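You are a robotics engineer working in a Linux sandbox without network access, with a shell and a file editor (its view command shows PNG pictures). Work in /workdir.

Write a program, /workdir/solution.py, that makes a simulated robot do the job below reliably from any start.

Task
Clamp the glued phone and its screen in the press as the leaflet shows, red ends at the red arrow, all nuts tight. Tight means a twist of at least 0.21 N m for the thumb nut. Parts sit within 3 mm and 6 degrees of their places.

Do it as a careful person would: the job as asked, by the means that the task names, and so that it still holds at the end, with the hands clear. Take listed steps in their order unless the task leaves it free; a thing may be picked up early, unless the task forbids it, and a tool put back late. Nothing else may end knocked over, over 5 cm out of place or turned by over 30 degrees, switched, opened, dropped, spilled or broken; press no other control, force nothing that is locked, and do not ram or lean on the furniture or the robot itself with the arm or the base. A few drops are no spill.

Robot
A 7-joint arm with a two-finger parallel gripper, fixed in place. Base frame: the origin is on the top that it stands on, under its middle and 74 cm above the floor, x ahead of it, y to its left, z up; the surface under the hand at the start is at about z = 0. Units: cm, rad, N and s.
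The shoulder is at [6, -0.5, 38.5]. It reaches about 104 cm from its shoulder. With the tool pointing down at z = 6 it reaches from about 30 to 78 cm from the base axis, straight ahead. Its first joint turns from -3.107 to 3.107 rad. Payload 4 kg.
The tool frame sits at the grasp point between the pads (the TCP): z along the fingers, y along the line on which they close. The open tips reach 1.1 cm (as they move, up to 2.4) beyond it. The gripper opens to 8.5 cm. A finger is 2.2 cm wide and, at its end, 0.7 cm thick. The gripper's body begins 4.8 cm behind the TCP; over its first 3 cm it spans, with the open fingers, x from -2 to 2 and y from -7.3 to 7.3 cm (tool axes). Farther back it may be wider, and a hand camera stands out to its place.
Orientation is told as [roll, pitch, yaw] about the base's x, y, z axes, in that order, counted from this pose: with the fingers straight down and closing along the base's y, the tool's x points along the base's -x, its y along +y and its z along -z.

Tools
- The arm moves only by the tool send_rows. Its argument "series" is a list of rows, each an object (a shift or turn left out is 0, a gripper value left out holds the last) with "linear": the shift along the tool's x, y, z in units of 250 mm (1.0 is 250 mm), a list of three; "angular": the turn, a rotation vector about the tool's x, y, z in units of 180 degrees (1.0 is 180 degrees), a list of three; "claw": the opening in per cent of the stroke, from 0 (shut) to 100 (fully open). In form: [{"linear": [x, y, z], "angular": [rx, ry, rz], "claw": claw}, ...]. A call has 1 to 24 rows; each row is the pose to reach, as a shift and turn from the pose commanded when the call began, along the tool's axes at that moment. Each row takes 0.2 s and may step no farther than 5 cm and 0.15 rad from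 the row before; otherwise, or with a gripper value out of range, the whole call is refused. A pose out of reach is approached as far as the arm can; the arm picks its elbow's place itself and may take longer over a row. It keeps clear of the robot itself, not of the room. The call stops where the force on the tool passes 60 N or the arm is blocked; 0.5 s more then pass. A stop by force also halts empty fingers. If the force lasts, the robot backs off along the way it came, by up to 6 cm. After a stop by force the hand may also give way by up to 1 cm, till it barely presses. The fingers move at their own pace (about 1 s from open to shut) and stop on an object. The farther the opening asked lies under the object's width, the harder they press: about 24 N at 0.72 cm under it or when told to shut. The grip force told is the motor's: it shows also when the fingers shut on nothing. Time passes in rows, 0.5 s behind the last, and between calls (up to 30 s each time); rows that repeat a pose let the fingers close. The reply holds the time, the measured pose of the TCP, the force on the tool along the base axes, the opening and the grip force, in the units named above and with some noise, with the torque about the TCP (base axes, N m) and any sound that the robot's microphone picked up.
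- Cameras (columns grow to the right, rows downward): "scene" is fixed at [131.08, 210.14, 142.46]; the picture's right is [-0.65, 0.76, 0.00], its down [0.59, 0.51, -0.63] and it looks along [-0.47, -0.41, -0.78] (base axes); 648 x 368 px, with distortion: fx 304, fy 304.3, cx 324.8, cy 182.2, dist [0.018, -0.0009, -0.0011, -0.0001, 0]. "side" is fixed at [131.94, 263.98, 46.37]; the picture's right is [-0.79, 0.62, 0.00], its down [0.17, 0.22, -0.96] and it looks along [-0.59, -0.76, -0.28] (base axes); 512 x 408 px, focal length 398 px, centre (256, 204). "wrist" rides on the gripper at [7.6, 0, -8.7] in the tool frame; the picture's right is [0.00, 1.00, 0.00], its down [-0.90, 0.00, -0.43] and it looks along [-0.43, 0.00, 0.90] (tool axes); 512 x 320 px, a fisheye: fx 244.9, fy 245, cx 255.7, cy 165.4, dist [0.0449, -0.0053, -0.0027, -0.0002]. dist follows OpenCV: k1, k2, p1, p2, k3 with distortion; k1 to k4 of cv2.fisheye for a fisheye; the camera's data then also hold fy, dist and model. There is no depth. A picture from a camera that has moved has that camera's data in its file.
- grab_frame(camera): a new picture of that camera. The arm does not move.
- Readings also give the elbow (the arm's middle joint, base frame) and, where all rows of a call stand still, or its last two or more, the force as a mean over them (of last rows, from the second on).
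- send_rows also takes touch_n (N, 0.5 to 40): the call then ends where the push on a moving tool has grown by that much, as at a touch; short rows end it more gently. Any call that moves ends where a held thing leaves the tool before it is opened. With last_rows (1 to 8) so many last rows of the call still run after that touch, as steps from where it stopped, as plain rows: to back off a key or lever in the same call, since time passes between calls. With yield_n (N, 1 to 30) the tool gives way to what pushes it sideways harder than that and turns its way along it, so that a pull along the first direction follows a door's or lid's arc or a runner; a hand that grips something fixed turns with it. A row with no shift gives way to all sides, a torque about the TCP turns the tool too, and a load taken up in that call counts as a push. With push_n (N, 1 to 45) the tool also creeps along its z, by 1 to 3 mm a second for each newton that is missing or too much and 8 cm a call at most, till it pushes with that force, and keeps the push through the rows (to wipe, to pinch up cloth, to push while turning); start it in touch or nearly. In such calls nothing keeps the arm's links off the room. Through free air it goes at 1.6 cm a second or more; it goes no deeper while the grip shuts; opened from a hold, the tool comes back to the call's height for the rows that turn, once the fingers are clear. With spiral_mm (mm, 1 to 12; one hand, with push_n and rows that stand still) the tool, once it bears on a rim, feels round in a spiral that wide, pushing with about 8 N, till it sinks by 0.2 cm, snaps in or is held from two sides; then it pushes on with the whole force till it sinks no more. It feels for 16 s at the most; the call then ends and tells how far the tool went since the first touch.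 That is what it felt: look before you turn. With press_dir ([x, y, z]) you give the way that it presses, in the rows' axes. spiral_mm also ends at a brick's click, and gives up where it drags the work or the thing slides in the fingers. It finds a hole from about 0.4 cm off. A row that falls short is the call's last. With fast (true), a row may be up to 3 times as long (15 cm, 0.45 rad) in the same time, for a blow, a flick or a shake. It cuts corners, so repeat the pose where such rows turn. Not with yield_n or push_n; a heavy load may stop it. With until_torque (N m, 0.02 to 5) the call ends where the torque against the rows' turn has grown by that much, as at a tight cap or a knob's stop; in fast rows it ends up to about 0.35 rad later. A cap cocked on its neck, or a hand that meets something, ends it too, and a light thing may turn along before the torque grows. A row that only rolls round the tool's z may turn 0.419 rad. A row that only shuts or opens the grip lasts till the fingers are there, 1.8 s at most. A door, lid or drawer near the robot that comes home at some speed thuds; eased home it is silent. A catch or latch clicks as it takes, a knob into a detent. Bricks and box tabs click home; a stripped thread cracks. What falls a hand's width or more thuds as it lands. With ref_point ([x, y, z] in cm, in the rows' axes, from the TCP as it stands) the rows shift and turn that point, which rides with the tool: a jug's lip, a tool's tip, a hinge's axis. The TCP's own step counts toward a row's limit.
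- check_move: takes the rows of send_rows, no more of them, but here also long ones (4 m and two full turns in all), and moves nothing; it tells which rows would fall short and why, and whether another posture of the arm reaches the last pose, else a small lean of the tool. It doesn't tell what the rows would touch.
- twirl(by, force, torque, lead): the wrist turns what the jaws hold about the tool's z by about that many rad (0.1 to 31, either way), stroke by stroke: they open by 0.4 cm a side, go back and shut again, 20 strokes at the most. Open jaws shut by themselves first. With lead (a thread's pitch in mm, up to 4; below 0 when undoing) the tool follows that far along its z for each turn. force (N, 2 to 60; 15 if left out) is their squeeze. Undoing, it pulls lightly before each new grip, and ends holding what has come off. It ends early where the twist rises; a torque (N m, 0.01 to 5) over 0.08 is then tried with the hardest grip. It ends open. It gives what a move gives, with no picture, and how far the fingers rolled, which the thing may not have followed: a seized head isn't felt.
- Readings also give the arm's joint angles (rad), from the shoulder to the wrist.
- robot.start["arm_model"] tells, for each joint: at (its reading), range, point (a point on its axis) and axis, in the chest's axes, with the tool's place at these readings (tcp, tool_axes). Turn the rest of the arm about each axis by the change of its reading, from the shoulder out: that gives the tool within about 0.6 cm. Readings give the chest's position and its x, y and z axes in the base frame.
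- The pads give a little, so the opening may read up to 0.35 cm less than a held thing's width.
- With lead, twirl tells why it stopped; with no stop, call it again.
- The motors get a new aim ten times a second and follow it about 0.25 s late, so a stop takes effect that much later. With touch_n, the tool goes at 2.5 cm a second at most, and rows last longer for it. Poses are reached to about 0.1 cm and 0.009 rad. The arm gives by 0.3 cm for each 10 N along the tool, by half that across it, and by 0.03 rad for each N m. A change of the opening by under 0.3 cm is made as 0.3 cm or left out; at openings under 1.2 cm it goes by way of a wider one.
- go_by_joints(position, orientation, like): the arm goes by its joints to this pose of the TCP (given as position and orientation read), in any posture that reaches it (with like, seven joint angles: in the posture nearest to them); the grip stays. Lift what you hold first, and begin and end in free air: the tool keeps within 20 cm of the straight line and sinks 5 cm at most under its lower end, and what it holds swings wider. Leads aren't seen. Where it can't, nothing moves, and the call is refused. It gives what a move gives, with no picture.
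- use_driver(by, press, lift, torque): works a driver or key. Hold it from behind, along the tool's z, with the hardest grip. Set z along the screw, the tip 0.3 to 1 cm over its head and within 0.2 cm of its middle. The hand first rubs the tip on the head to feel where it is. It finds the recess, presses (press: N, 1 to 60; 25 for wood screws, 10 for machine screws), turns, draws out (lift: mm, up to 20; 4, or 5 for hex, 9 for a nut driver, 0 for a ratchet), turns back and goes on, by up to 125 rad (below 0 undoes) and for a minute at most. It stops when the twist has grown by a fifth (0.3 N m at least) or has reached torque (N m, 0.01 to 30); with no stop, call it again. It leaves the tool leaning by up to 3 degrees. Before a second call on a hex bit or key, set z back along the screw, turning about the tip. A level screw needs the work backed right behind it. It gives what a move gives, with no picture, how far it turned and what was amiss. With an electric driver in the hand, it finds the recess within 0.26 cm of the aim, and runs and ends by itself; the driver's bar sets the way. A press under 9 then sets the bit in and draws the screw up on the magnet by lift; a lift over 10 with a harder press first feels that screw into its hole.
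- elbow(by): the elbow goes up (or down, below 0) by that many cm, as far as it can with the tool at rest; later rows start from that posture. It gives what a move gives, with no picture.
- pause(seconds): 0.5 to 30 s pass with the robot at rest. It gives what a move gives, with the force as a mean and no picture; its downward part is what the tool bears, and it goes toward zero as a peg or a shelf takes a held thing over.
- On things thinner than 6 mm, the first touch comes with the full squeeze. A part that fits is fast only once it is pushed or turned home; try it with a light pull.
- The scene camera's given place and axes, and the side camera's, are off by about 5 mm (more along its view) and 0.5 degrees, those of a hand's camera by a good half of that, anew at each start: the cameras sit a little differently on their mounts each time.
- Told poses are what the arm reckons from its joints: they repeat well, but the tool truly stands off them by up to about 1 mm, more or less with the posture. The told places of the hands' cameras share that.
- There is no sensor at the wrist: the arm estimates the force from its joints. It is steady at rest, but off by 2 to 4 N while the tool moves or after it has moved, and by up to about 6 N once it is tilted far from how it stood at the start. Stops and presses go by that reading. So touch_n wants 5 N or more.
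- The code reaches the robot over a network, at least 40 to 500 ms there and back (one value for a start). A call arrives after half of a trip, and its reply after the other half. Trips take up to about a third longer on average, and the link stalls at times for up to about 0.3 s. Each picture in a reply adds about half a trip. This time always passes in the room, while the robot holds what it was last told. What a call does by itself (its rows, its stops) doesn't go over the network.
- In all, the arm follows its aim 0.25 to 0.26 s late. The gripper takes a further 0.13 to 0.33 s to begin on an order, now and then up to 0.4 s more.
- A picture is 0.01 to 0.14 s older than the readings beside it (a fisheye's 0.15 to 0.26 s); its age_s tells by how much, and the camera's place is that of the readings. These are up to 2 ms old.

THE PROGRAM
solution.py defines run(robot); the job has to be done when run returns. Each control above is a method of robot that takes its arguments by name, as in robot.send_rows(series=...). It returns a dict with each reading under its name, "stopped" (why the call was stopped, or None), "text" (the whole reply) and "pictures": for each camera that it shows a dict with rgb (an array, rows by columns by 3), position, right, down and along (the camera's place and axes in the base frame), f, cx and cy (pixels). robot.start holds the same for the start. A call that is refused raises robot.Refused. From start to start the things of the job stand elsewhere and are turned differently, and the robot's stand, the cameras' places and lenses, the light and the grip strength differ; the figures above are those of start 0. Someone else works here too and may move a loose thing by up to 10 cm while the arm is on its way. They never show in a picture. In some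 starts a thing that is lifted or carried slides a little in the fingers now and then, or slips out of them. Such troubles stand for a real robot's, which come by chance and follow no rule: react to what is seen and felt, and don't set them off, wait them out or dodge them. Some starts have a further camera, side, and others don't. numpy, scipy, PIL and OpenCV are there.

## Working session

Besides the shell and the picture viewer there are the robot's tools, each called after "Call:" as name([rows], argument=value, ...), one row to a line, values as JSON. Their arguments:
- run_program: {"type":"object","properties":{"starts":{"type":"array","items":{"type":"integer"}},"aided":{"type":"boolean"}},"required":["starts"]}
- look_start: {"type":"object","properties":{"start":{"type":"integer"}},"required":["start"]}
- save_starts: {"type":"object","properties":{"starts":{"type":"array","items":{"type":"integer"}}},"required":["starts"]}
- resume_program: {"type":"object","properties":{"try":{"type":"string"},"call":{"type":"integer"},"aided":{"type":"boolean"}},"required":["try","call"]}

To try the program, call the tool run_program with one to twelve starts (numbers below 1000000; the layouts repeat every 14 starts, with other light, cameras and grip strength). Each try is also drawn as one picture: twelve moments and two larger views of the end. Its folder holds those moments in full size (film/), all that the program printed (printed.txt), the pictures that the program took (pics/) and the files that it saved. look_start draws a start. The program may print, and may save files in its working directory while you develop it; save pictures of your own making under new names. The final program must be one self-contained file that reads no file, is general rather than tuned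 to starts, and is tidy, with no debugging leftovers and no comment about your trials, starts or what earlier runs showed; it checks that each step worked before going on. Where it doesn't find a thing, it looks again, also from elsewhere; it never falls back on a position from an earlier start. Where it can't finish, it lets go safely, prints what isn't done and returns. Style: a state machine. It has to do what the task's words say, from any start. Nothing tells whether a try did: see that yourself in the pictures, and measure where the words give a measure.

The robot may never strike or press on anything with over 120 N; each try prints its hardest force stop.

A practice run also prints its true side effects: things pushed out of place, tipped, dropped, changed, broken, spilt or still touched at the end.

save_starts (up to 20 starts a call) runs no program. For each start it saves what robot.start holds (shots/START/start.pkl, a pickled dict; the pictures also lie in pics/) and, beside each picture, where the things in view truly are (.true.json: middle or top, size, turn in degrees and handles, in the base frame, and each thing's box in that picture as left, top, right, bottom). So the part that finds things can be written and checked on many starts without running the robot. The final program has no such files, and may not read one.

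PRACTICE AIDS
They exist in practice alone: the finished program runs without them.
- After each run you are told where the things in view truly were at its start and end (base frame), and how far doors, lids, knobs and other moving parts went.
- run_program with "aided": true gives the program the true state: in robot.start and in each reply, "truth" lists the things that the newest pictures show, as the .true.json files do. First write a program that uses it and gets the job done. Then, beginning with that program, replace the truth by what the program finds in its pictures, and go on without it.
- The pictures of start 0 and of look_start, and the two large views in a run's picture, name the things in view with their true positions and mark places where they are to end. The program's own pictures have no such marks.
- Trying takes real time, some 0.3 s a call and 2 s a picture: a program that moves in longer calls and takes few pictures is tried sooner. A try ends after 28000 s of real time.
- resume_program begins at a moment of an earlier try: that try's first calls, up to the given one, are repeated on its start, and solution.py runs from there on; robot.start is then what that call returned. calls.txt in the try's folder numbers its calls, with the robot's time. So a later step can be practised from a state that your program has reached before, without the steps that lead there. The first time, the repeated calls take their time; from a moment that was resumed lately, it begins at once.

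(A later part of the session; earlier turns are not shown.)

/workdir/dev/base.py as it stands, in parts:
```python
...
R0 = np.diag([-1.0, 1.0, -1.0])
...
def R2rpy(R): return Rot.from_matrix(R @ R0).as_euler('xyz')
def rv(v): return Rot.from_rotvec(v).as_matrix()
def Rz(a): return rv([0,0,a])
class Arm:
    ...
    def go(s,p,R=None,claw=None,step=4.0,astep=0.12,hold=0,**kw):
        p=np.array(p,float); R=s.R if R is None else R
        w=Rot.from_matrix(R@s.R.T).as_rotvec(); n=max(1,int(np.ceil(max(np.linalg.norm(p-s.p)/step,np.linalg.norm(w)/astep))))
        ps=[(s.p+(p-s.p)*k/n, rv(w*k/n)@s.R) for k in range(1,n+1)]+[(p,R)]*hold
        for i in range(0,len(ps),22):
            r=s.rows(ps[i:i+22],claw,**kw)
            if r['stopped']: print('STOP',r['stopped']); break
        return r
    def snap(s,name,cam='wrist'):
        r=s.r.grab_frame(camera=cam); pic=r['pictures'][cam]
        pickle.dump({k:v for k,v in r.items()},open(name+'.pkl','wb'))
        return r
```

```bash
cd /workdir; ls -R runs/002_start4 | head -70; cat runs/002_start4/calls.txt | head -30
```

```text
runs/002_start4:
calls.txt
film
film.png
leaf0.pkl
leaf1.pkl
leaf2.pkl
leaf3.pkl
leaf4.pkl
leaf5.pkl
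leaf6.pkl
leaf7.pkl
leaf8.pkl
leaf9.pkl
pics
printed.txt
solution.py

runs/002_start4/film:
00_0s.png
01_0s.png
02_6s.png
03_6s.png
04_6s.png
05_11s.png
06_11s.png
07_17s.png
08_17s.png
09_17s.png
10_21s.png
11_21s.png

runs/002_start4/pics:
000_scene.json
000_scene.png
000_side.json
000_side.png
000_wrist.json
000_wrist.png
004_wrist.json
004_wrist.png
006_wrist.json
006_wrist.png
008_wrist.json
008_wrist.png
011_wrist.json
011_wrist.png
013_wrist.json
013_wrist.png
015_wrist.json
015_wrist.png
017_wrist.json
017_wrist.png
020_wrist.json
020_wrist.png
022_wrist.json
022_wrist.png
024_wrist.json
024_wrist.png
1 3.7 s send_rows
2 5.7 s send_rows
3 5.7 s grab_frame
4 7.7 s send_rows
5 7.7 s grab_frame
6 9.3 s send_rows
7 9.4 s grab_frame
8 11.3 s send_rows
9 11.3 s grab_frame
10 12.7 s send_rows
11 12.7 s grab_frame
12 14.3 s send_rows
13 14.4 s grab_frame
14 15.9 s send_rows
15 16.0 s grab_frame
16 17.4 s send_rows
17 17.4 s grab_frame
18 19.0 s send_rows
19 19.0 s grab_frame
20 20.6 s send_rows
21 20.6 s grab_frame
```

View /workdir/runs/002_start4/film.png

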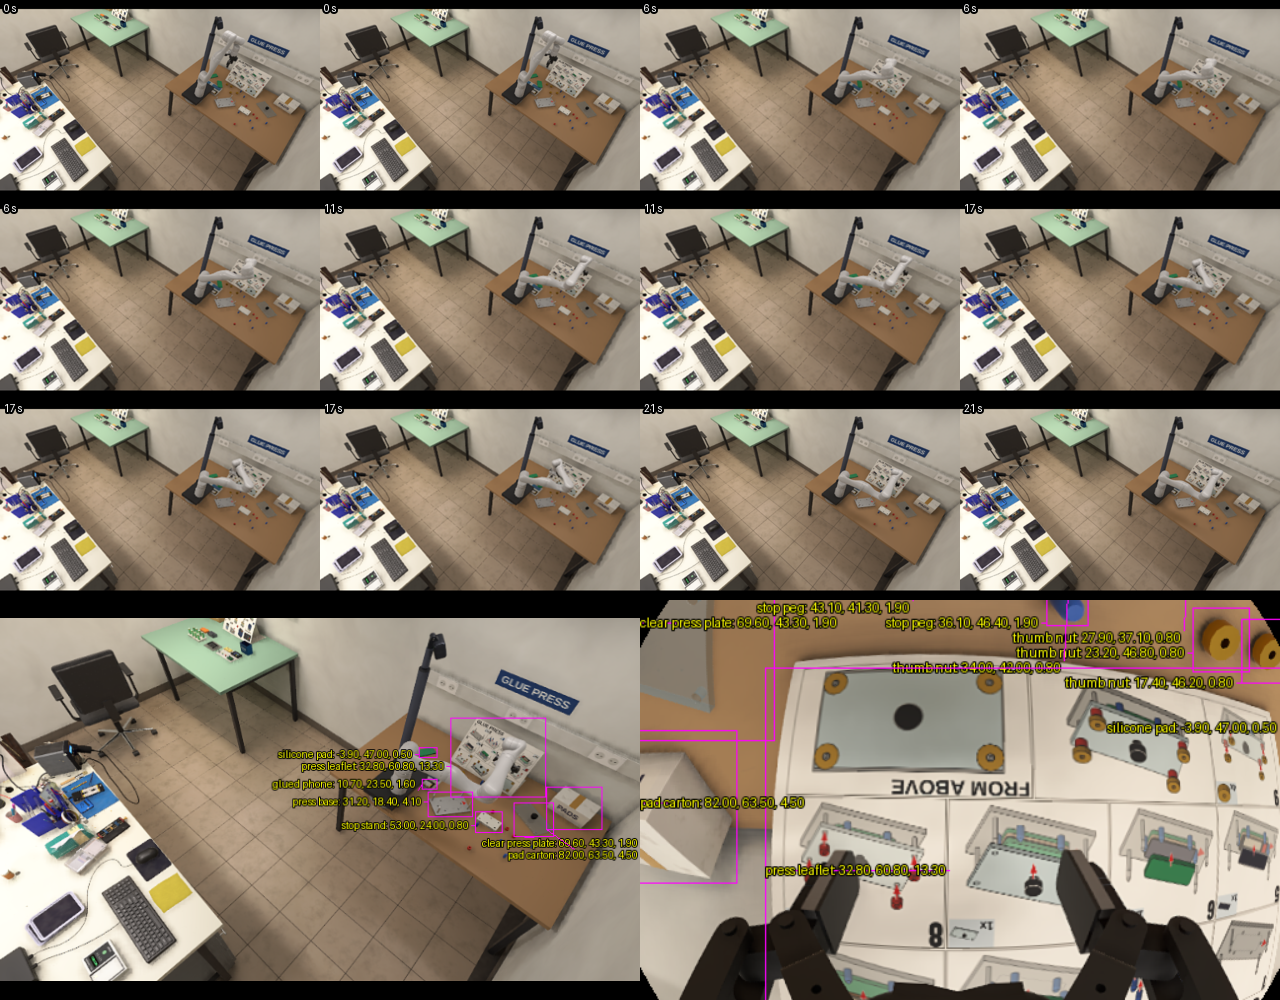

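```bash
cd /workdir; cat > dev/cam.py <<'EOF'
import numpy as np, cv2, pickle
def proj(c,P):
    P=np.asarray(P,float); d=P-c['position']
    x=d@c['right']; y=d@c['down']; z=d@c['along']
    if c.get('model')=='fisheye':
        r=np.hypot(x,y); t=np.arctan2(r,z); k=c['dist']; t2=t*t
        td=t*(1+t2*(k[0]+t2*(k[1]+t2*(k[2]+t2*k[3])))); s=td/np.maximum(r,1e-9)
        return np.stack([c['f']*x*s+c['cx'],c['fy']*y*s+c['cy']],-1)
    x=x/z;y=y/z
    if 'dist' in c:
        k=c['dist'];r2=x*x+y*y; g=1+k[0]*r2+k[1]*r2*r2
        x,y=x*g+2*k[2]*x*y+k[3]*(r2+2*x*x),y*g+k[2]*(r2+2*y*y)+2*k[3]*x*y
    return np.stack([c['f']*x+c['cx'],c.get('fy',c['f'])*y+c['cy']],-1)
def rect(c,o,ex,ey,w,h,res):
    u,v=np.meshgrid((np.arange(int(w/res))+.5)*res-w/2,(np.arange(int(h/res))+.5)*res-h/2)
    P=o+u[...,None]*ex+v[...,None]*ey
    uv=proj(c,P).astype(np.float32)
    return cv2.remap(c['rgb'][...,::-1],uv[...,0],uv[...,1],cv2.INTER_CUBIC)
EOF
python3 -c "
import sys; sys.path.insert(0,'dev')
from cam import *
ims=[]
for k in range(10):
    r=pickle.load(open(f'runs/002_start4/leaf{k}.pkl','rb')); c=r['pictures']['wrist']
    ims.append(cv2.resize(c['rgb'][::-1,::-1,::-1],None,fx=1.5,fy=1.5,interpolation=cv2.INTER_CUBIC))
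cv2.imwrite('tmp/a.png',np.vstack([np.hstack(ims[k:k+2]) for k in (0,2,4)]))
cv2.imwrite('tmp/b.png',np.vstack([np.hstack(ims[k:k+2]) for k in (6,8)]))
print([t for t in r['truth']])
"
```

```text
[{'name': 'press base', 'centre': [31.2, 18.4, 4.1], 'size': [21.0, 12.4, 8.2], 'yaw': -127.0, 'tilt': 0, 'foot_top_z': [0.0, 8.2]}, {'name': 'silicone pad', 'centre': [-3.9, 47.0, 0.5], 'size': [12.3, 5.8, 1.0], 'yaw': 62.0, 'tilt': 0, 'foot_top_z': [0.0, 1.0]}, {'name': 'glued phone', 'centre': [10.7, 23.5, 1.6], 'size': [12.4, 5.9, 0.7], 'yaw': 0.0, 'tilt': 0, 'foot_top_z': [1.2, 1.9]}, {'name': 'new screen', 'centre': [-4.7, 23.6, 1.3], 'size': [12.4, 5.9, 0.3], 'yaw': 0.0, 'tilt': 0, 'foot_top_z': [1.2, 1.5]}, {'name': 'silicone pad', 'centre': [10.8, 39.7, 1.2], 'size': [12.3, 5.8, 1.0], 'yaw': -54.0, 'tilt': 6, 'foot_top_z': [0.0, 2.4]}, {'name': 'clear press plate', 'centre': [69.6, 43.3, 1.9], 'size': [20.6, 11.6, 3.8], 'yaw': -28.0, 'tilt': 0, 'foot_top_z': [0.0, 3.8]}, {'name': 'stop peg', 'centre': [43.1, 41.3, 1.9], 'size': [1.4, 1.4, 3.8], 'yaw': -154.0, 'tilt': 0, 'foot_top_z': [0.0, 3.8]}, {'name': 'stop peg', 'centre': [36.1, 46.4, 1.9], 'size': [1.4, 1.4, 3.8], 'yaw': 106.0, 'tilt': 0, 'foot_top_z': [0.0, 3.8]}, {'name': 'thumb nut', 'centre': [17.4, 46.2, 0.8], 'size': [3.0, 3.0, 1.5], 'yaw': -46.0, 'tilt': 0, 'foot_top_z': [0.0, 1.5]}, {'name': 'thumb nut', 'centre': [27.9, 37.1, 0.8], 'size': [3.0, 3.0, 1.5], 'yaw': 161.0, 'tilt': 0, 'foot_top_z': [0.0, 1.5]}, {'name': 'thumb nut', 'centre': [23.2, 46.8, 0.8], 'size': [3.0, 3.0, 1.5], 'yaw': -58.0, 'tilt': 0, 'foot_top_z': [0.0, 1.5]}, {'name': 'thumb nut', 'centre': [34.0, 42.0, 0.8], 'size': [3.0, 3.0, 1.5], 'yaw': 17.0, 'tilt': 0, 'foot_top_z': [0.0, 1.5]}, {'name': 'press leaflet', 'centre': [32.8, 60.8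, 13.3], 'size': [42.0, 19.3, 26.5], 'yaw': -2.0, 'tilt': 0, 'foot_top_z': [0.0, 26.5]}, {'name': 'stop stand', 'centre': [53.0, 24.0, 0.8], 'size': [11.8, 7.3, 1.5], 'yaw': 0.0, 'tilt': 0, 'foot_top_z': [0.0, 1.5]}, {'name': 'pad carton', 'centre': [82.0, 63.5, 4.5], 'size': [20.0, 13.0, 9.0], 'yaw': -6.0, 'tilt': 0, 'foot_top_z': [0.0, 9.0]}]
```

View /workdir/tmp/a.png

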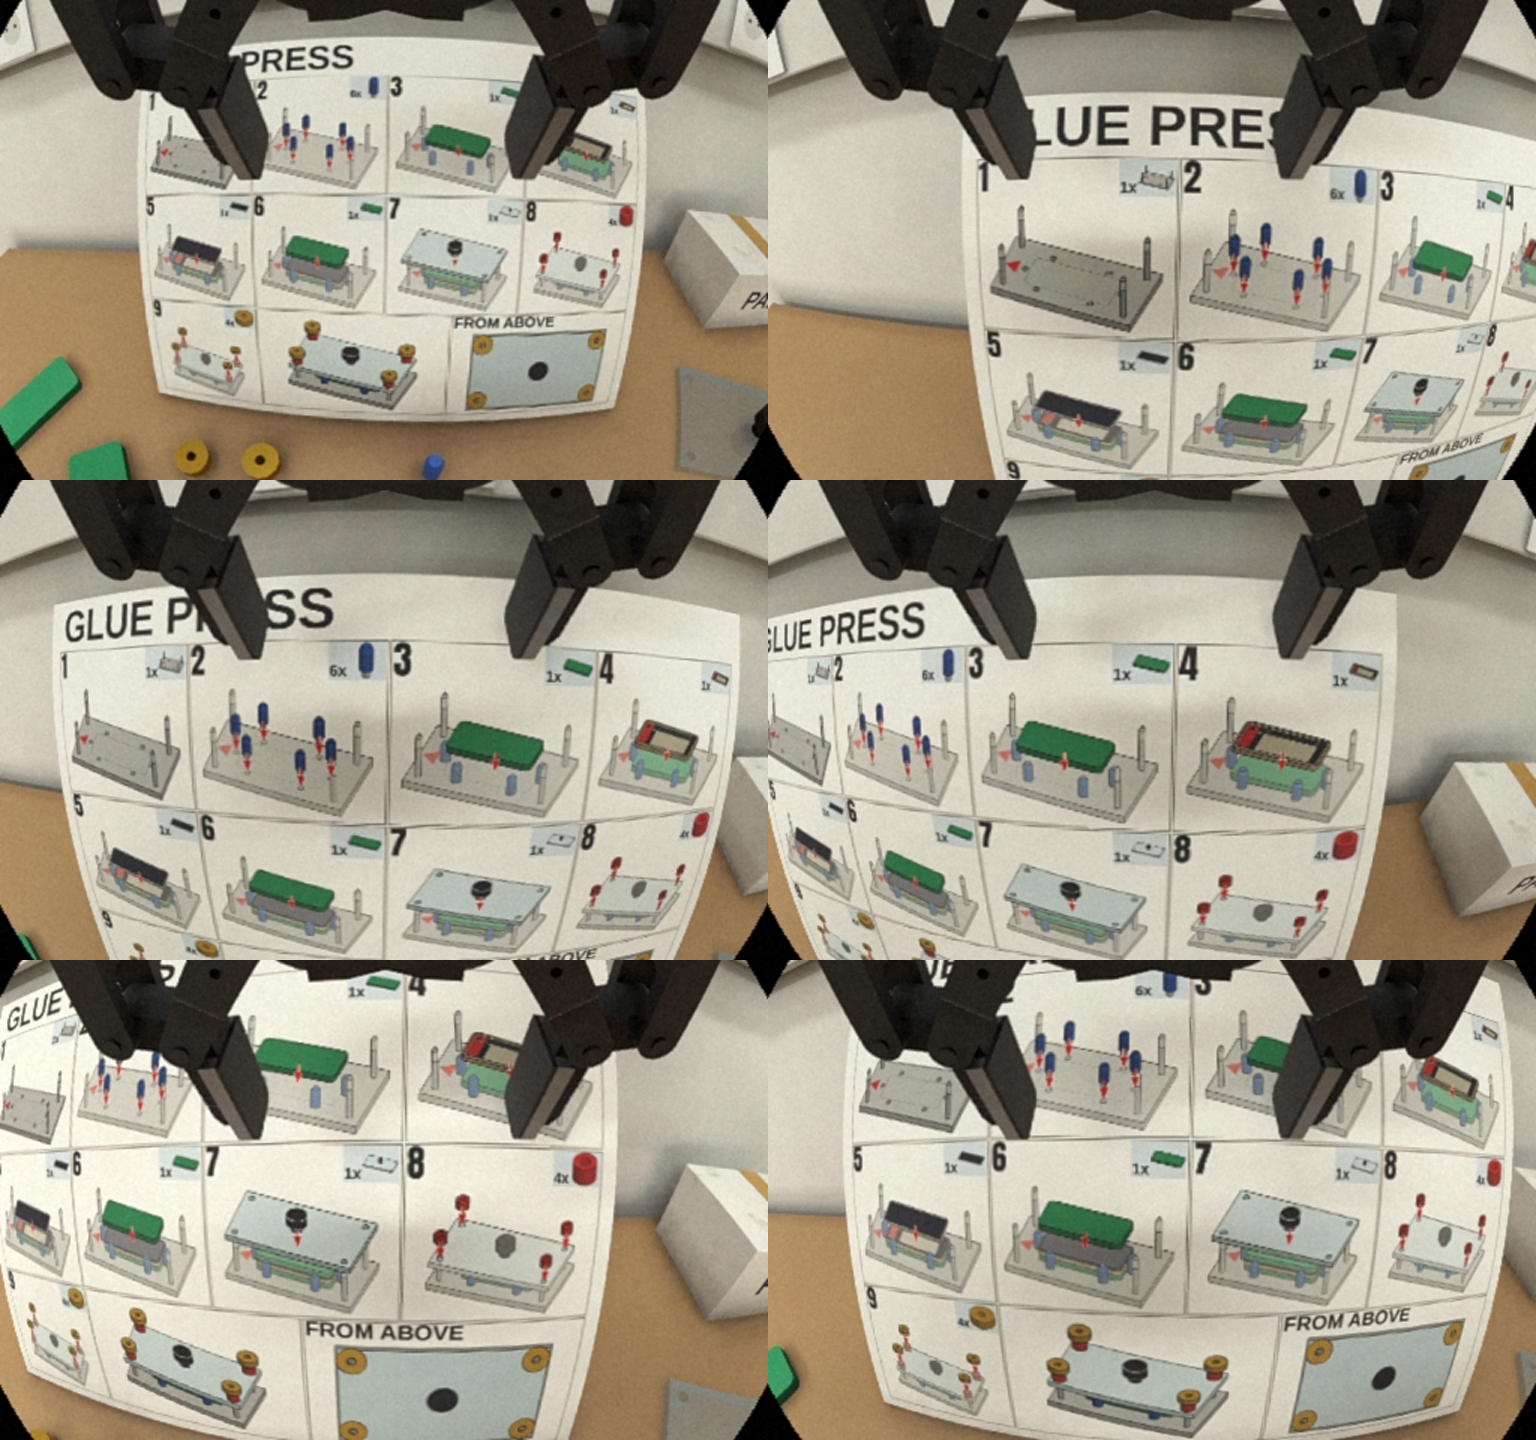

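View /workdir/tmp/b.png

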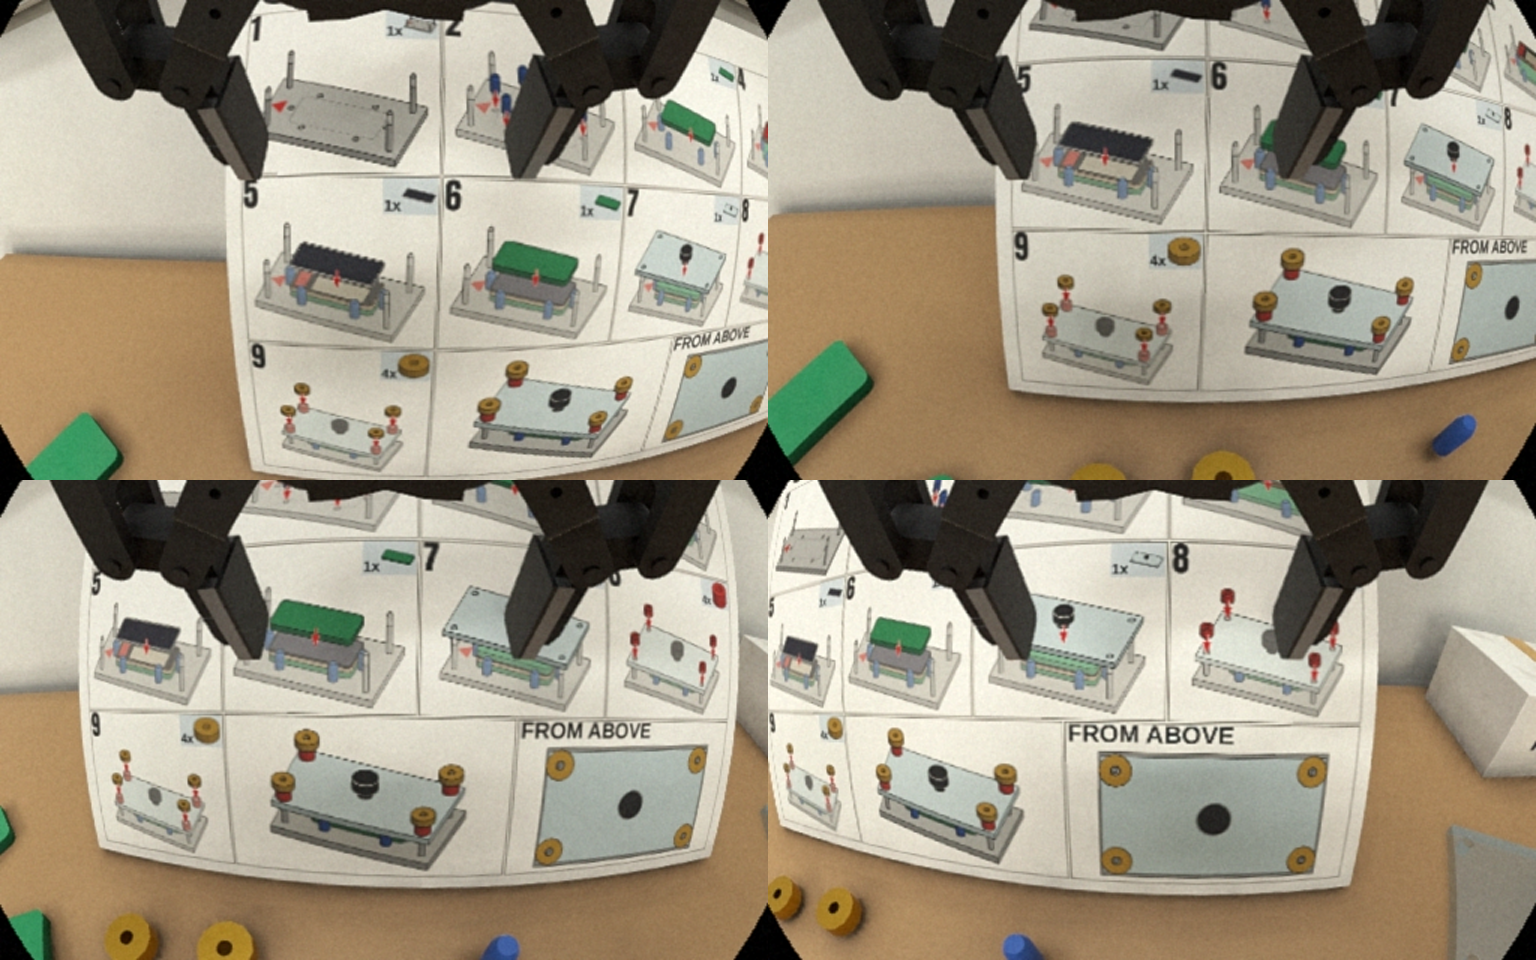

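```bash
cd /workdir
cat > dev/kin.py <<'EOF'
class Kin:
    def __init__(s, start):
        m=start['arm_model']; C=np.array(start['chest axes'],float).T; c=np.array(start['chest position'],float)
        ax=np.array(m['axis'])@C.T; ax/=np.linalg.norm(ax,axis=1)[:,None]; pt=np.array(m['point'])@C.T+c
        p=C@np.array(m['tcp'])+c; R=Rot.from_matrix(C@np.array(m['tool_axes']).T).as_matrix()
        for j in range(6,-1,-1):
            T=rv(-ax[j]*m['at'][j]); o=pt[j].copy()
            ax[j+1:]=ax[j+1:]@T.T; pt[j+1:]=(pt[j+1:]-o)@T.T+o; p=T@(p-o)+o; R=T@R
        s.ax,s.pt,s.p0,s.R0=ax,pt,p,R; s.lo,s.hi=np.array(m['range']).T
    def fk(s,q):
        R=np.eye(3); t=np.zeros(3); A=[];P=[]
        for j in range(7):
            A.append(R@s.ax[j]); P.append(R@s.pt[j]+t)
            T=rv(s.ax[j]*q[j]); t=t+R@(s.pt[j]-T@s.pt[j]); R=R@T
        return R@s.p0+t,R@s.R0,np.array(A),np.array(P)
    def seed(s,p,R,flip=False):
        S=np.array([s.pt[0,0],s.pt[0,1],s.pt[1,2]]); L1=s.pt[3,2]-s.pt[1,2]; L2=s.pt[5,2]-s.pt[3,2]; L3=s.p0[2]-s.pt[5,2]
        d=p-L3*R[:,2]-S; D=np.linalg.norm(d); q1=math.atan2(d[1],d[0])
        q4=math.acos(np.clip((D*D-L1*L1-L2*L2)/(2*L1*L2),-1,0.998))
        q2=math.atan2(math.hypot(d[0],d[1]),d[2])-math.atan2(L2*math.sin(q4),L1+L2*math.cos(q4))
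        M=(Rz(q1)@rv([0,q2+q4,0])).T@R@s.R0.T
        a,b,c=Rot.from_matrix(M).as_euler('ZYZ')
        if flip: a,b,c=a+np.pi,-b,c+np.pi
        w=lambda x:(x+np.pi)%(2*np.pi)-np.pi
        return np.array([q1,q2,0,q4,w(-a),b,w(-c)])
    def ik(s,p,R,q=None):
        q=s.seed(p,R) if q is None else np.array(q,float)
        for _ in range(40):
            q=np.clip(q,s.lo+.02,s.hi-.02)
            pp,RR,A,P=s.fk(q); e=np.r_[p-pp,30*Rot.from_matrix(R@RR.T).as_rotvec()]
            if np.linalg.norm(e)<.01: return q
            J=np.vstack([np.cross(A,pp-P).T,30*A.T]); dq=J.T@np.linalg.solve(J@J.T+.5*np.eye(6),e); q=q+dq/max(1,abs(dq).max()/.3)
        return None
def jgo(a,k,p,R):
    p=np.array(p,float); q=k.ik(p,R)
    if q is None: print('no ik',p); return None
    try: a.last=a.r.go_by_joints(position=list(map(float,p)),orientation=list(map(float,R2rpy(R))),like=list(map(float,q)))
    except a.r.Refused as e: print('refused',p,e); return None
    a.p,a.R=p,R
    return q
EOF
cat dev/base.py dev/kin.py > /tmp/t.py; cat >> /tmp/t.py <<'EOF'
np.set_printoptions(precision=3,suppress=True)
for i in (0,4,8):
    s=pickle.load(open(f'shots/{i}/start.pkl','rb')); k=Kin(s)
    print(k.ax,k.pt,k.p0,k.R0)
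    print(k.fk(s['joint angles'])[0],s['position'])
    p=np.array([40,20,10.]);R=Rz(3.0)@R0
    print(k.seed(p,R),k.ik(p,R))
for j in range(10):
    r=pickle.load(open(f'runs/002_start4/leaf{j}.pkl','rb')); print(k.fk(r['joint angles'])[0]-r['position'])
EOF
python3 /tmp/t.py
```

```text
[[ 0.  0.  1.]
 [ 0.  1.  0.]
 [-0. -0. -1.]
 [ 0.  1.  0.]
 [-0.  0. -1.]
 [ 0.  1.  0.]
 [ 0.  0. -1.]] [[  6.      0.009  25.65 ]
 [  5.998  -0.534  38.48 ]
 [  6.     -1.162  59.523]
 [  6.     -0.53   80.564]
 [  6.001   0.106 101.411]
 [  6.005   0.125 112.003]
 [  6.005   0.142 128.743]] [  5.998   0.147 142.953] [[-1. -0. -0.]
 [ 0. -1. -0.]
 [-0. -0.  1.]]
[ 48.324 -20.882  32.889] [48.35, -20.91, 32.92]
[ 0.532  0.72   0.     2.041 -0.     0.381 -0.673] [ 0.528  0.72  -0.     2.041  0.001  0.381 -0.67 ]
[[ 0.  0.  1.]
 [ 0.  1.  0.]
 [-0. -0. -1.]
 [ 0.  1. -0.]
 [-0.  0. -1.]
 [ 0.  1. -0.]
 [ 0.  0. -1.]] [[  6.02    0.008  25.65 ]
 [  6.023  -0.526  38.48 ]
 [  6.017  -1.166  59.514]
 [  6.02   -0.532  80.562]
 [  6.025   0.108 101.402]
 [  6.029   0.124 112.   ]
 [  6.028   0.142 128.74 ]] [  6.029   0.148 142.95 ] [[-1. -0. -0.]
 [ 0. -1. -0.]
 [-0. -0.  1.]]
[11.508 44.6   30.166] [11.48, 44.6, 30.22]
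[ 0.532  0.719  0.     2.041 -0.     0.381 -0.674] [ 0.528  0.72  -0.001  2.041  0.001  0.381 -0.671]
[[ 0.  0.  1.]
 [ 0.  1.  0.]
 [-0. -0. -1.]
 [ 0.  1.  0.]
 [-0. -0. -1.]
 [ 0.  1. -0.]
 [-0.  0. -1.]] [[  6.     -0.022  25.64 ]
 [  6.002  -0.556  38.47 ]
 [  6.003  -1.196  59.512]
 [  6.001  -0.56   80.544]
 [  5.994   0.077 101.389]
 [  5.998   0.092 111.979]
 [  5.998   0.117 128.729]] [  5.997   0.117 142.929] [[-1. -0.  0.]
 [ 0. -1. -0.]
 [ 0. -0.  1.]]
[26.509 41.361 33.866] [26.51, 41.3, 33.87]
[ 0.532  0.72   0.     2.04   0.     0.382 -0.674] [ 0.529  0.719 -0.001  2.04   0.001  0.382 -0.671]Traceback (most recent call last):
  File "/tmp/t.py", line 84, in <module>
    r=pickle.load(open(f'runs/002_start4/leaf{j}.pkl','rb')); print(k.fk(r['joint angles'])[0]-r['position'])
                                                                         ~^^^^^^^^^^^^^^^^
KeyError: 'joint angles'
```

```bash
cd /workdir; cat dev/base.py dev/kin.py > solution.py; cat >> solution.py <<'EOF'
CAM=np.array([7.6,0,-8.7]); AL=np.array([-.43,0,.903])
def look(a,k,name,tgt,d,yaw,pitch):
    R=Rz(yaw)@rv([0,-pitch,0])@R0
    p=np.array(tgt,float)-R@(AL*d+CAM)
    if a.p[2]<20: a.go(a.p+[0,0,20-a.p[2]])
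    hi=p.copy(); hi[2]=max(p[2],18)
    q=jgo(a,k,hi,R)
    if q is None: return
    print(name,np.round(q,2),a.last['joint angles'],a.last['time_s'])
    r=a.go(p,R,hold=2); print('  ',np.round(p,2),r['position'],r['joint angles'])
    a.snap(name)
def run(robot):
    a=Arm(robot); k=Kin(robot.start)
    a.go([40,20,32])
    B=[30.7,28.5,1]
    pi=np.pi
    look(a,k,'base0',B,24,pi,-.3)
    look(a,k,'base1',B,24,-pi/2,-.3)
    look(a,k,'base2',B,24,pi*.7,-.3)
    look(a,k,'base3',[30.7,28.5,4],23,pi,.55)
    look(a,k,'base4',[38,24,4],17,pi*.8,.55)
    look(a,k,'peg0',[51.2,41.6,2],14,pi/3+.3,.6)
    look(a,k,'peg1',[51.2,41.6,2],15,-pi/2,0)
    look(a,k,'bush0',[54.4,0.4,.7],14.5,pi/2,.6)
    look(a,k,'bush1',[54.4,0.4,.7],15,pi/2,-.3)
    look(a,k,'nut0',[46.1,35.6,.7],14.5,pi*.6,.6)
    look(a,k,'plate0',[71.8,45.8,1],22,0.1,.1)
    look(a,k,'plate1',[71.8,45.8,2],17,0.1,.6)
    look(a,k,'phone0',[6.1,27,1.6],19,-pi/2-.3,-.3)
    look(a,k,'phone1',[6.1,27,1.6],16,-pi+.2,.5)
    look(a,k,'screen0',[-12.1,33.2,1.3],19,-pi/2+.4,-.3)
    look(a,k,'pad0',[23.6,1.5,1],19,pi,0)
    look(a,k,'stand0',[6,0,8],45,pi,.3)
    look(a,k,'stand1',[0,0,8],45,-pi/2,.3)
    look(a,k,'stand2',[0,0,8],40,pi/2,.3)
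EOF
```

```text
(no output)
```

Call:
run_program(starts=[8], aided=true)

```text
start 8: the program ran to its end; ended at 140 s after 57 calls; force stops 0; side effects: none; picture: runs/003_start8/film.png
truly, at the start (base frame, cm): press base middle [30.7, 28.5, 4.1], turned 2.0 degrees; silicone pad middle [23.6, 1.5, 0.5], turned 113.0 degrees; glued phone middle [6.1, 25.0, 1.6], turned -7.0 degrees; new screen middle [-12.1, 33.2, 1.3], turned -6.0 degrees; silicone pad middle [-0.8, 42.6, 1.1], turned 83.0 degrees; clear press plate middle [71.8, 45.8, 1.9], turned -165.0 degrees; stop peg middle [74.1, 18.6, 1.9], turned 146.0 degrees; stop peg middle [51.2, 41.6, 1.9], turned 67.0 degrees; stop peg middle [21.5, 13.5, 1.9], turned -73.0 degrees; stop peg middle [73.9, 32.4, 1.9], turned 107.0 degrees; stop peg middle [35.2, 17.4, 1.9], turned 166.0 degrees; spring bush middle [54.4, 0.4, 0.7], turned -51.0 degrees; spring bush middle [55.1, 43.7, 0.7], turned -58.0 degrees; thumb nut middle [19.7, 42.5, 0.8], turned 86.0 degrees; thumb nut middle [27.8, 40.7, 0.8], turned -179.0 degrees; thumb nut middle [46.1, 35.6, 0.8], turned 21.0 degrees
truly, at the end (base frame, cm): press base middle [30.7, 28.5, 4.1], turned 2.0 degrees; silicone pad middle [23.6, 1.5, 0.5], turned 113.0 degrees; glued phone middle [6.1, 25.0, 1.6], turned -7.0 degrees; new screen middle [-12.1, 33.2, 1.3], turned -6.0 degrees; silicone pad middle [-0.8, 42.6, 1.1], turned 83.0 degrees; clear press plate middle [71.8, 45.8, 1.9], turned -165.0 degrees; stop peg middle [76.3, 8.4, 1.9], turned 158.0 degrees; stop peg middle [74.1, 18.6, 1.9], turned 146.0 degrees; stop peg middle [51.2, 41.6, 1.9], turned 67.0 degrees; stop peg middle [21.5, 13.5, 1.9], turned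 -73.0 degrees; stop peg middle [73.9, 32.4, 1.9], turned 107.0 degrees; stop peg middle [35.2, 17.4, 1.9], turned 166.0 degrees; spring bush middle [54.4, 0.4, 0.7], turned -51.0 degrees; spring bush middle [63.8, 13.5, 0.7], turned -122.0 degrees; spring bush middle [55.1, 43.7, 0.7], turned -58.0 degrees; spring bush middle [68.8, 17.2, 0.7], turned -147.0 degrees
9   0.    1.38 -0.27  1.36 -0.4 ] [0.52, 0.895, -0.007, 1.381, -0.264, 1.36, -0.405] 53.1
   [38.96 28.5  13.09] [38.95, 28.47, 13.04] [0.52, 0.977, -0.01, 1.395, -0.267, 1.267, -0.382]
base4 [ 0.26  0.77  0.    1.68 -0.47  1.11 -0.58] [0.25, 0.771, -0.002, 1.682, -0.473, 1.105, -0.576] 57.8
   [40.61 22.1   9.82] [40.64, 22.1, 9.83] [0.239, 0.934, -0.021, 1.693, -0.504, 0.946, -0.496]
peg0 [ 0.52  0.76 -0.    1.75 -1.17  0.47 -1.28] [0.51, 0.761, -0.017, 1.754, -1.155, 0.457, -1.292] 64.2
   [51.   40.7   6.15] [50.95, 40.66, 6.16] [0.305, 1.051, -0.335, 1.74, -1.595, 0.18, -0.651]
peg1 [ 0.73  0.91 -0.    1.17  0.    1.06  0.84] [0.728, 0.913, -0.007, 1.166, 0.009, 1.066, 0.838] 75.2
   [51.2  40.45  6.85] [51.17, 40.43, 6.85] [0.721, 1.075, -0.016, 1.216, 0.019, 0.85, 0.833]
bush0 [-0.37  0.82  0.    1.59 -0.65  1.07 -0.79] [-0.356, 0.822, 0.019, 1.595, -0.663, 1.07, -0.771] 84.1
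   [54.4  -0.95  5.1 ] [54.39, -0.97, 5.09] [-0.38, 1.079, -0.023, 1.58, -0.733, 0.871, -0.613]
bush1 [ 0.24  0.72 -0.    1.64  0.38  0.89 -2.07] [0.265, 0.723, 0.037, 1.644, 0.351, 0.878, -2.047] 92.3
   [54.4   2.93  4.99] [54.41, 2.88, 4.99] [0.297, 0.974, 0.087, 1.67, 0.391, 0.611, -2.149]
nut0 [ 0.37  0.79 -0.    1.69 -0.86  0.84 -0.98] [0.354, 0.787, -0.016, 1.691, -0.852, 0.834, -0.977] 100.4
   [46.52 34.31  5.1 ] [46.5, 34.31, 5.08] [0.293, 1.058, -0.112, 1.676, -0.972, 0.627, -0.74]
no ik [68.84936721 45.50394923 18.        ]
plate1 [ 0.77  1.03 -0.    1.1   0.65  0.62  2.01] [0.763, 1.028, -0.016, 1.103, 0.667, 0.625, 1.993] 113.6
   [68.3  45.45  7.65] [68.27, 45.42, 7.66] [0.796, 1.19, 0.061, 1.101, 0.721, 0.476, 1.871]
no ik [ 5.52235475 25.13262995 18.        ]
phone1 [ 1.06  0.56  0.    2.18 -0.53  0.81 -0.42] [1.056, 0.562, -0.009, 2.178, -0.52, 0.813, -0.419] 125.1
   [ 8.18 27.42  6.99] [8.18, 27.44, 7.98] [0.99, 0.853, -0.098, 2.189, -0.632, 0.532, -0.251]
refused [-11.33881464  31.39962732  18.        ] it found no way there; nothing moved
no ik [24.17  1.5  18.  ]
stand0 [-0.    0.06  0.    2.04  0.    1.34  0.  ] [0.058, 0.061, 0.066, 2.039, -0.002, 1.344, 0.01] 131.8
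   [26.66 -0.   35.04] [26.65, 0.01, 35.05] [0.059, 0.063, 0.066, 2.037, 0.0, 1.344, 0.01]
refused [-4.58802808e-15  2.06626415e+01  3.50363084e+01] it found no way there; nothing moved
stand2 [-1.8   0.06  0.    2.18  0.07  1.19  0.19] [-1.653, 0.054, 0.157, 2.189, 0.065, 1.192, 0.208] 138.8
   [ -0.   -17.27  31.36] [-0.01, -17.26, 31.36] [-1.651, 0.054, 0.157, 2.189, 0.065, 1.192, 0.206]
```

```bash
cd /workdir; head -12 runs/003_start8/printed.txt; cat > dev/mont.py <<'EOF'
import sys,pickle,cv2,numpy as np
d=sys.argv[1]; sc=float(sys.argv[2]); names=sys.argv[3:]
ims=[]
for n in names:
    if n.endswith('.png'): im=cv2.imread(f'{d}/{n}')
    else: im=pickle.load(open(f'{d}/{n}.pkl','rb'))['pictures']['wrist']['rgb'][...,::-1]
    im=cv2.resize(im,None,fx=sc,fy=sc,interpolation=cv2.INTER_CUBIC); cv2.putText(im,n,(5,15),0,.5,(255,0,255),1); ims.append(im)
nc=max(1,int(1600//ims[0].shape[1]))
while len(ims)%nc: ims.append(np.zeros_like(ims[0]))
cv2.imwrite('/workdir/tmp/a.png',np.vstack([np.hstack(ims[k:k+nc]) for k in range(0,len(ims),nc)]))
EOF
python3 dev/mont.py runs/003_start8 1.5 base0 base1 base2 base3 base4 peg0; cp tmp/a.png tmp/b.png;  python3 dev/mont.py runs/003_start8 1.5 peg1 bush0 bush1 nut0 plate1 phone1
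```

```text
base0 [ 1.1   0.46 -0.    2.25  0.76  0.39 -1.8 ] [1.148, 0.461, 0.058, 2.253, 0.724, 0.374, -1.766] 15.7
   [29.47 28.5  14.2 ] [29.46, 28.46, 14.2] [1.223, 0.572, 0.159, 2.283, 0.895, 0.236, -1.958]
base1 [ 0.63  0.45 -0.    2.29 -0.83  0.33  1.72] [0.63, 0.447, 0.0, 2.288, -0.826, 0.33, 1.712] 29.0
   [30.7  27.27 14.2 ] [30.72, 27.32, 14.2] [0.469, 0.576, -0.213, 2.307, -0.965, 0.152, 1.883]
base2 [ 1.1   0.59  0.    1.94  0.38  0.78 -2.34] [1.115, 0.592, 0.019, 1.946, 0.368, 0.78, -2.328] 44.0
   [29.97 29.5  14.2 ] [29.95, 29.47, 14.17] [1.133, 0.675, 0.045, 1.969, 0.387, 0.677, -2.365]
base3 [ 0.52  0.9   0.    1.38 -0.27  1.36 -0.4 ] [0.52, 0.895, -0.007, 1.381, -0.264, 1.36, -0.405] 53.1
   [38.96 28.5  13.09] [38.95, 28.47, 13.04] [0.52, 0.977, -0.01, 1.395, -0.267, 1.267, -0.382]
base4 [ 0.26  0.77  0.    1.68 -0.47  1.11 -0.58] [0.25, 0.771, -0.002, 1.682, -0.473, 1.105, -0.576] 57.8
   [40.61 22.1   9.82] [40.64, 22.1, 9.83] [0.239, 0.934, -0.021, 1.693, -0.504, 0.946, -0.496]
peg0 [ 0.52  0.76 -0.    1.75 -1.17  0.47 -1.28] [0.51, 0.761, -0.017, 1.754, -1.155, 0.457, -1.292] 64.2
   [51.   40.7   6.15] [50.95, 40.66, 6.16] [0.305, 1.051, -0.335, 1.74, -1.595, 0.18, -0.651]
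```

View /workdir/tmp/b.png

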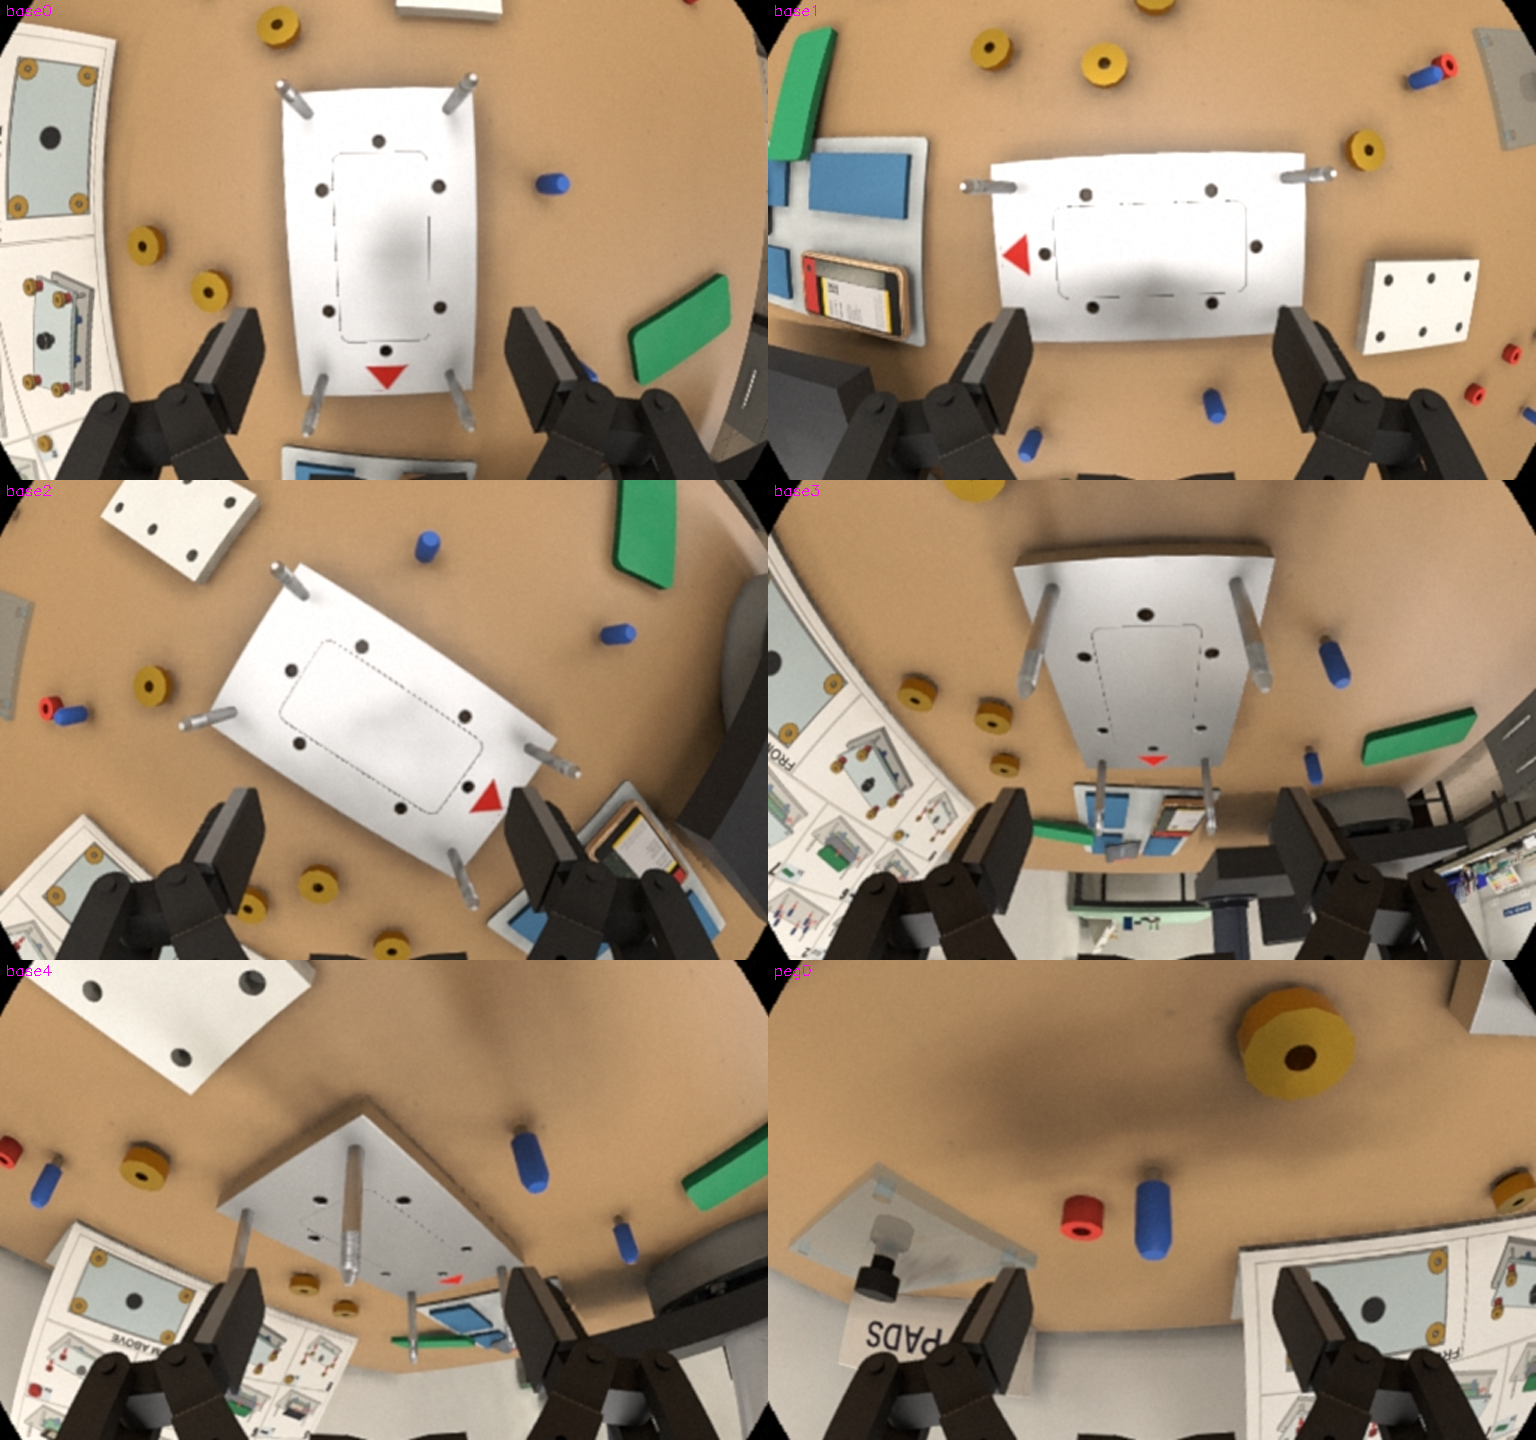

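View /workdir/tmp/a.png

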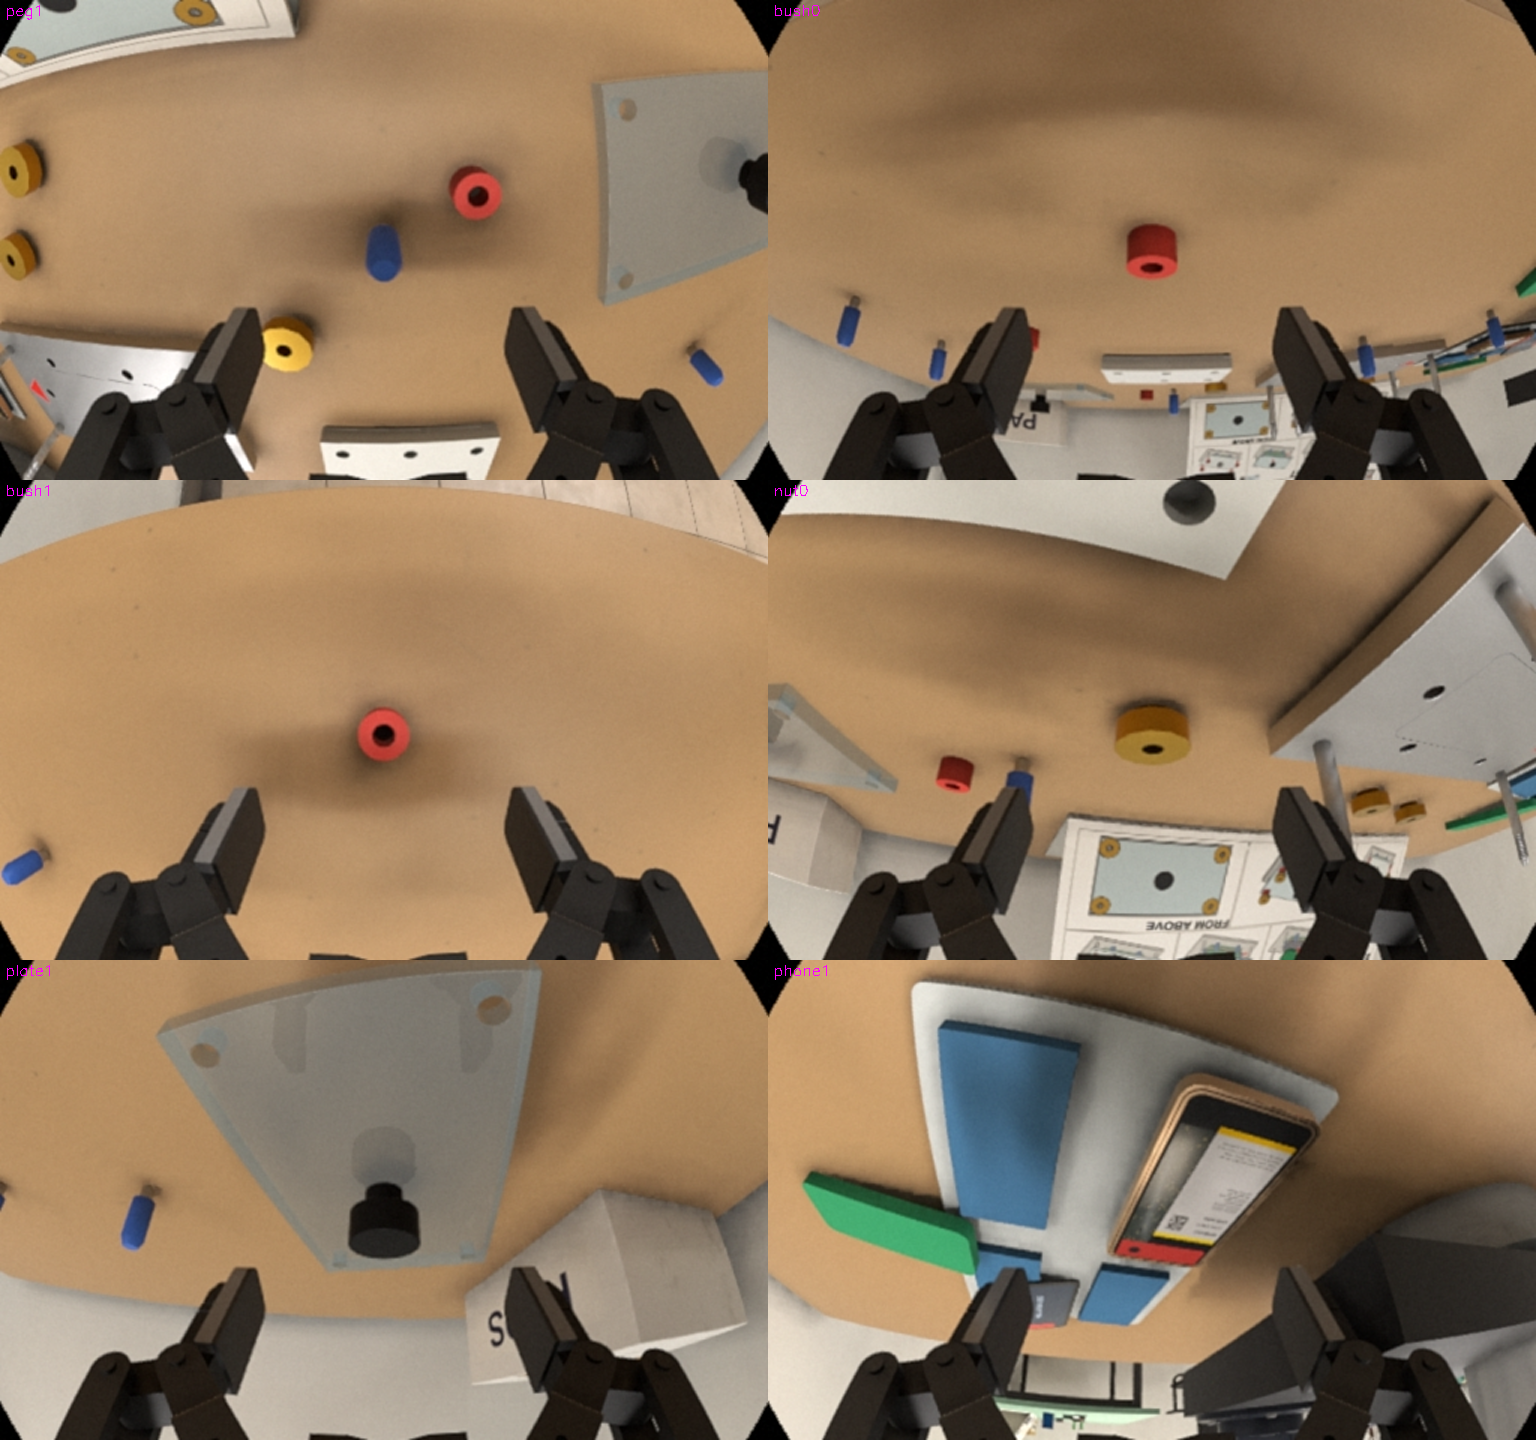

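```bash
cd /workdir; python3 dev/mont.py runs/003_start8 1.5 stand0 stand2; python3 -c "
import cv2,numpy as np
a=cv2.imread('tmp/a.png')
def crop(i,c,x,y,w=128,h=160,s=3): return cv2.resize(cv2.imread(f'shots/{i}/pics/000_{c}.png')[y:y+h,x:x+w],None,fx=s,fy=s,interpolation=cv2.INTER_CUBIC)
b=np.hstack([crop(6,'scene',335,30),crop(8,'scene',100,80),crop(3,'scene',340,30),crop(0,'side',110,10)])
cv2.imwrite('tmp/a.png',np.vstack([a,b]))
"
```

```text
(no output)
```

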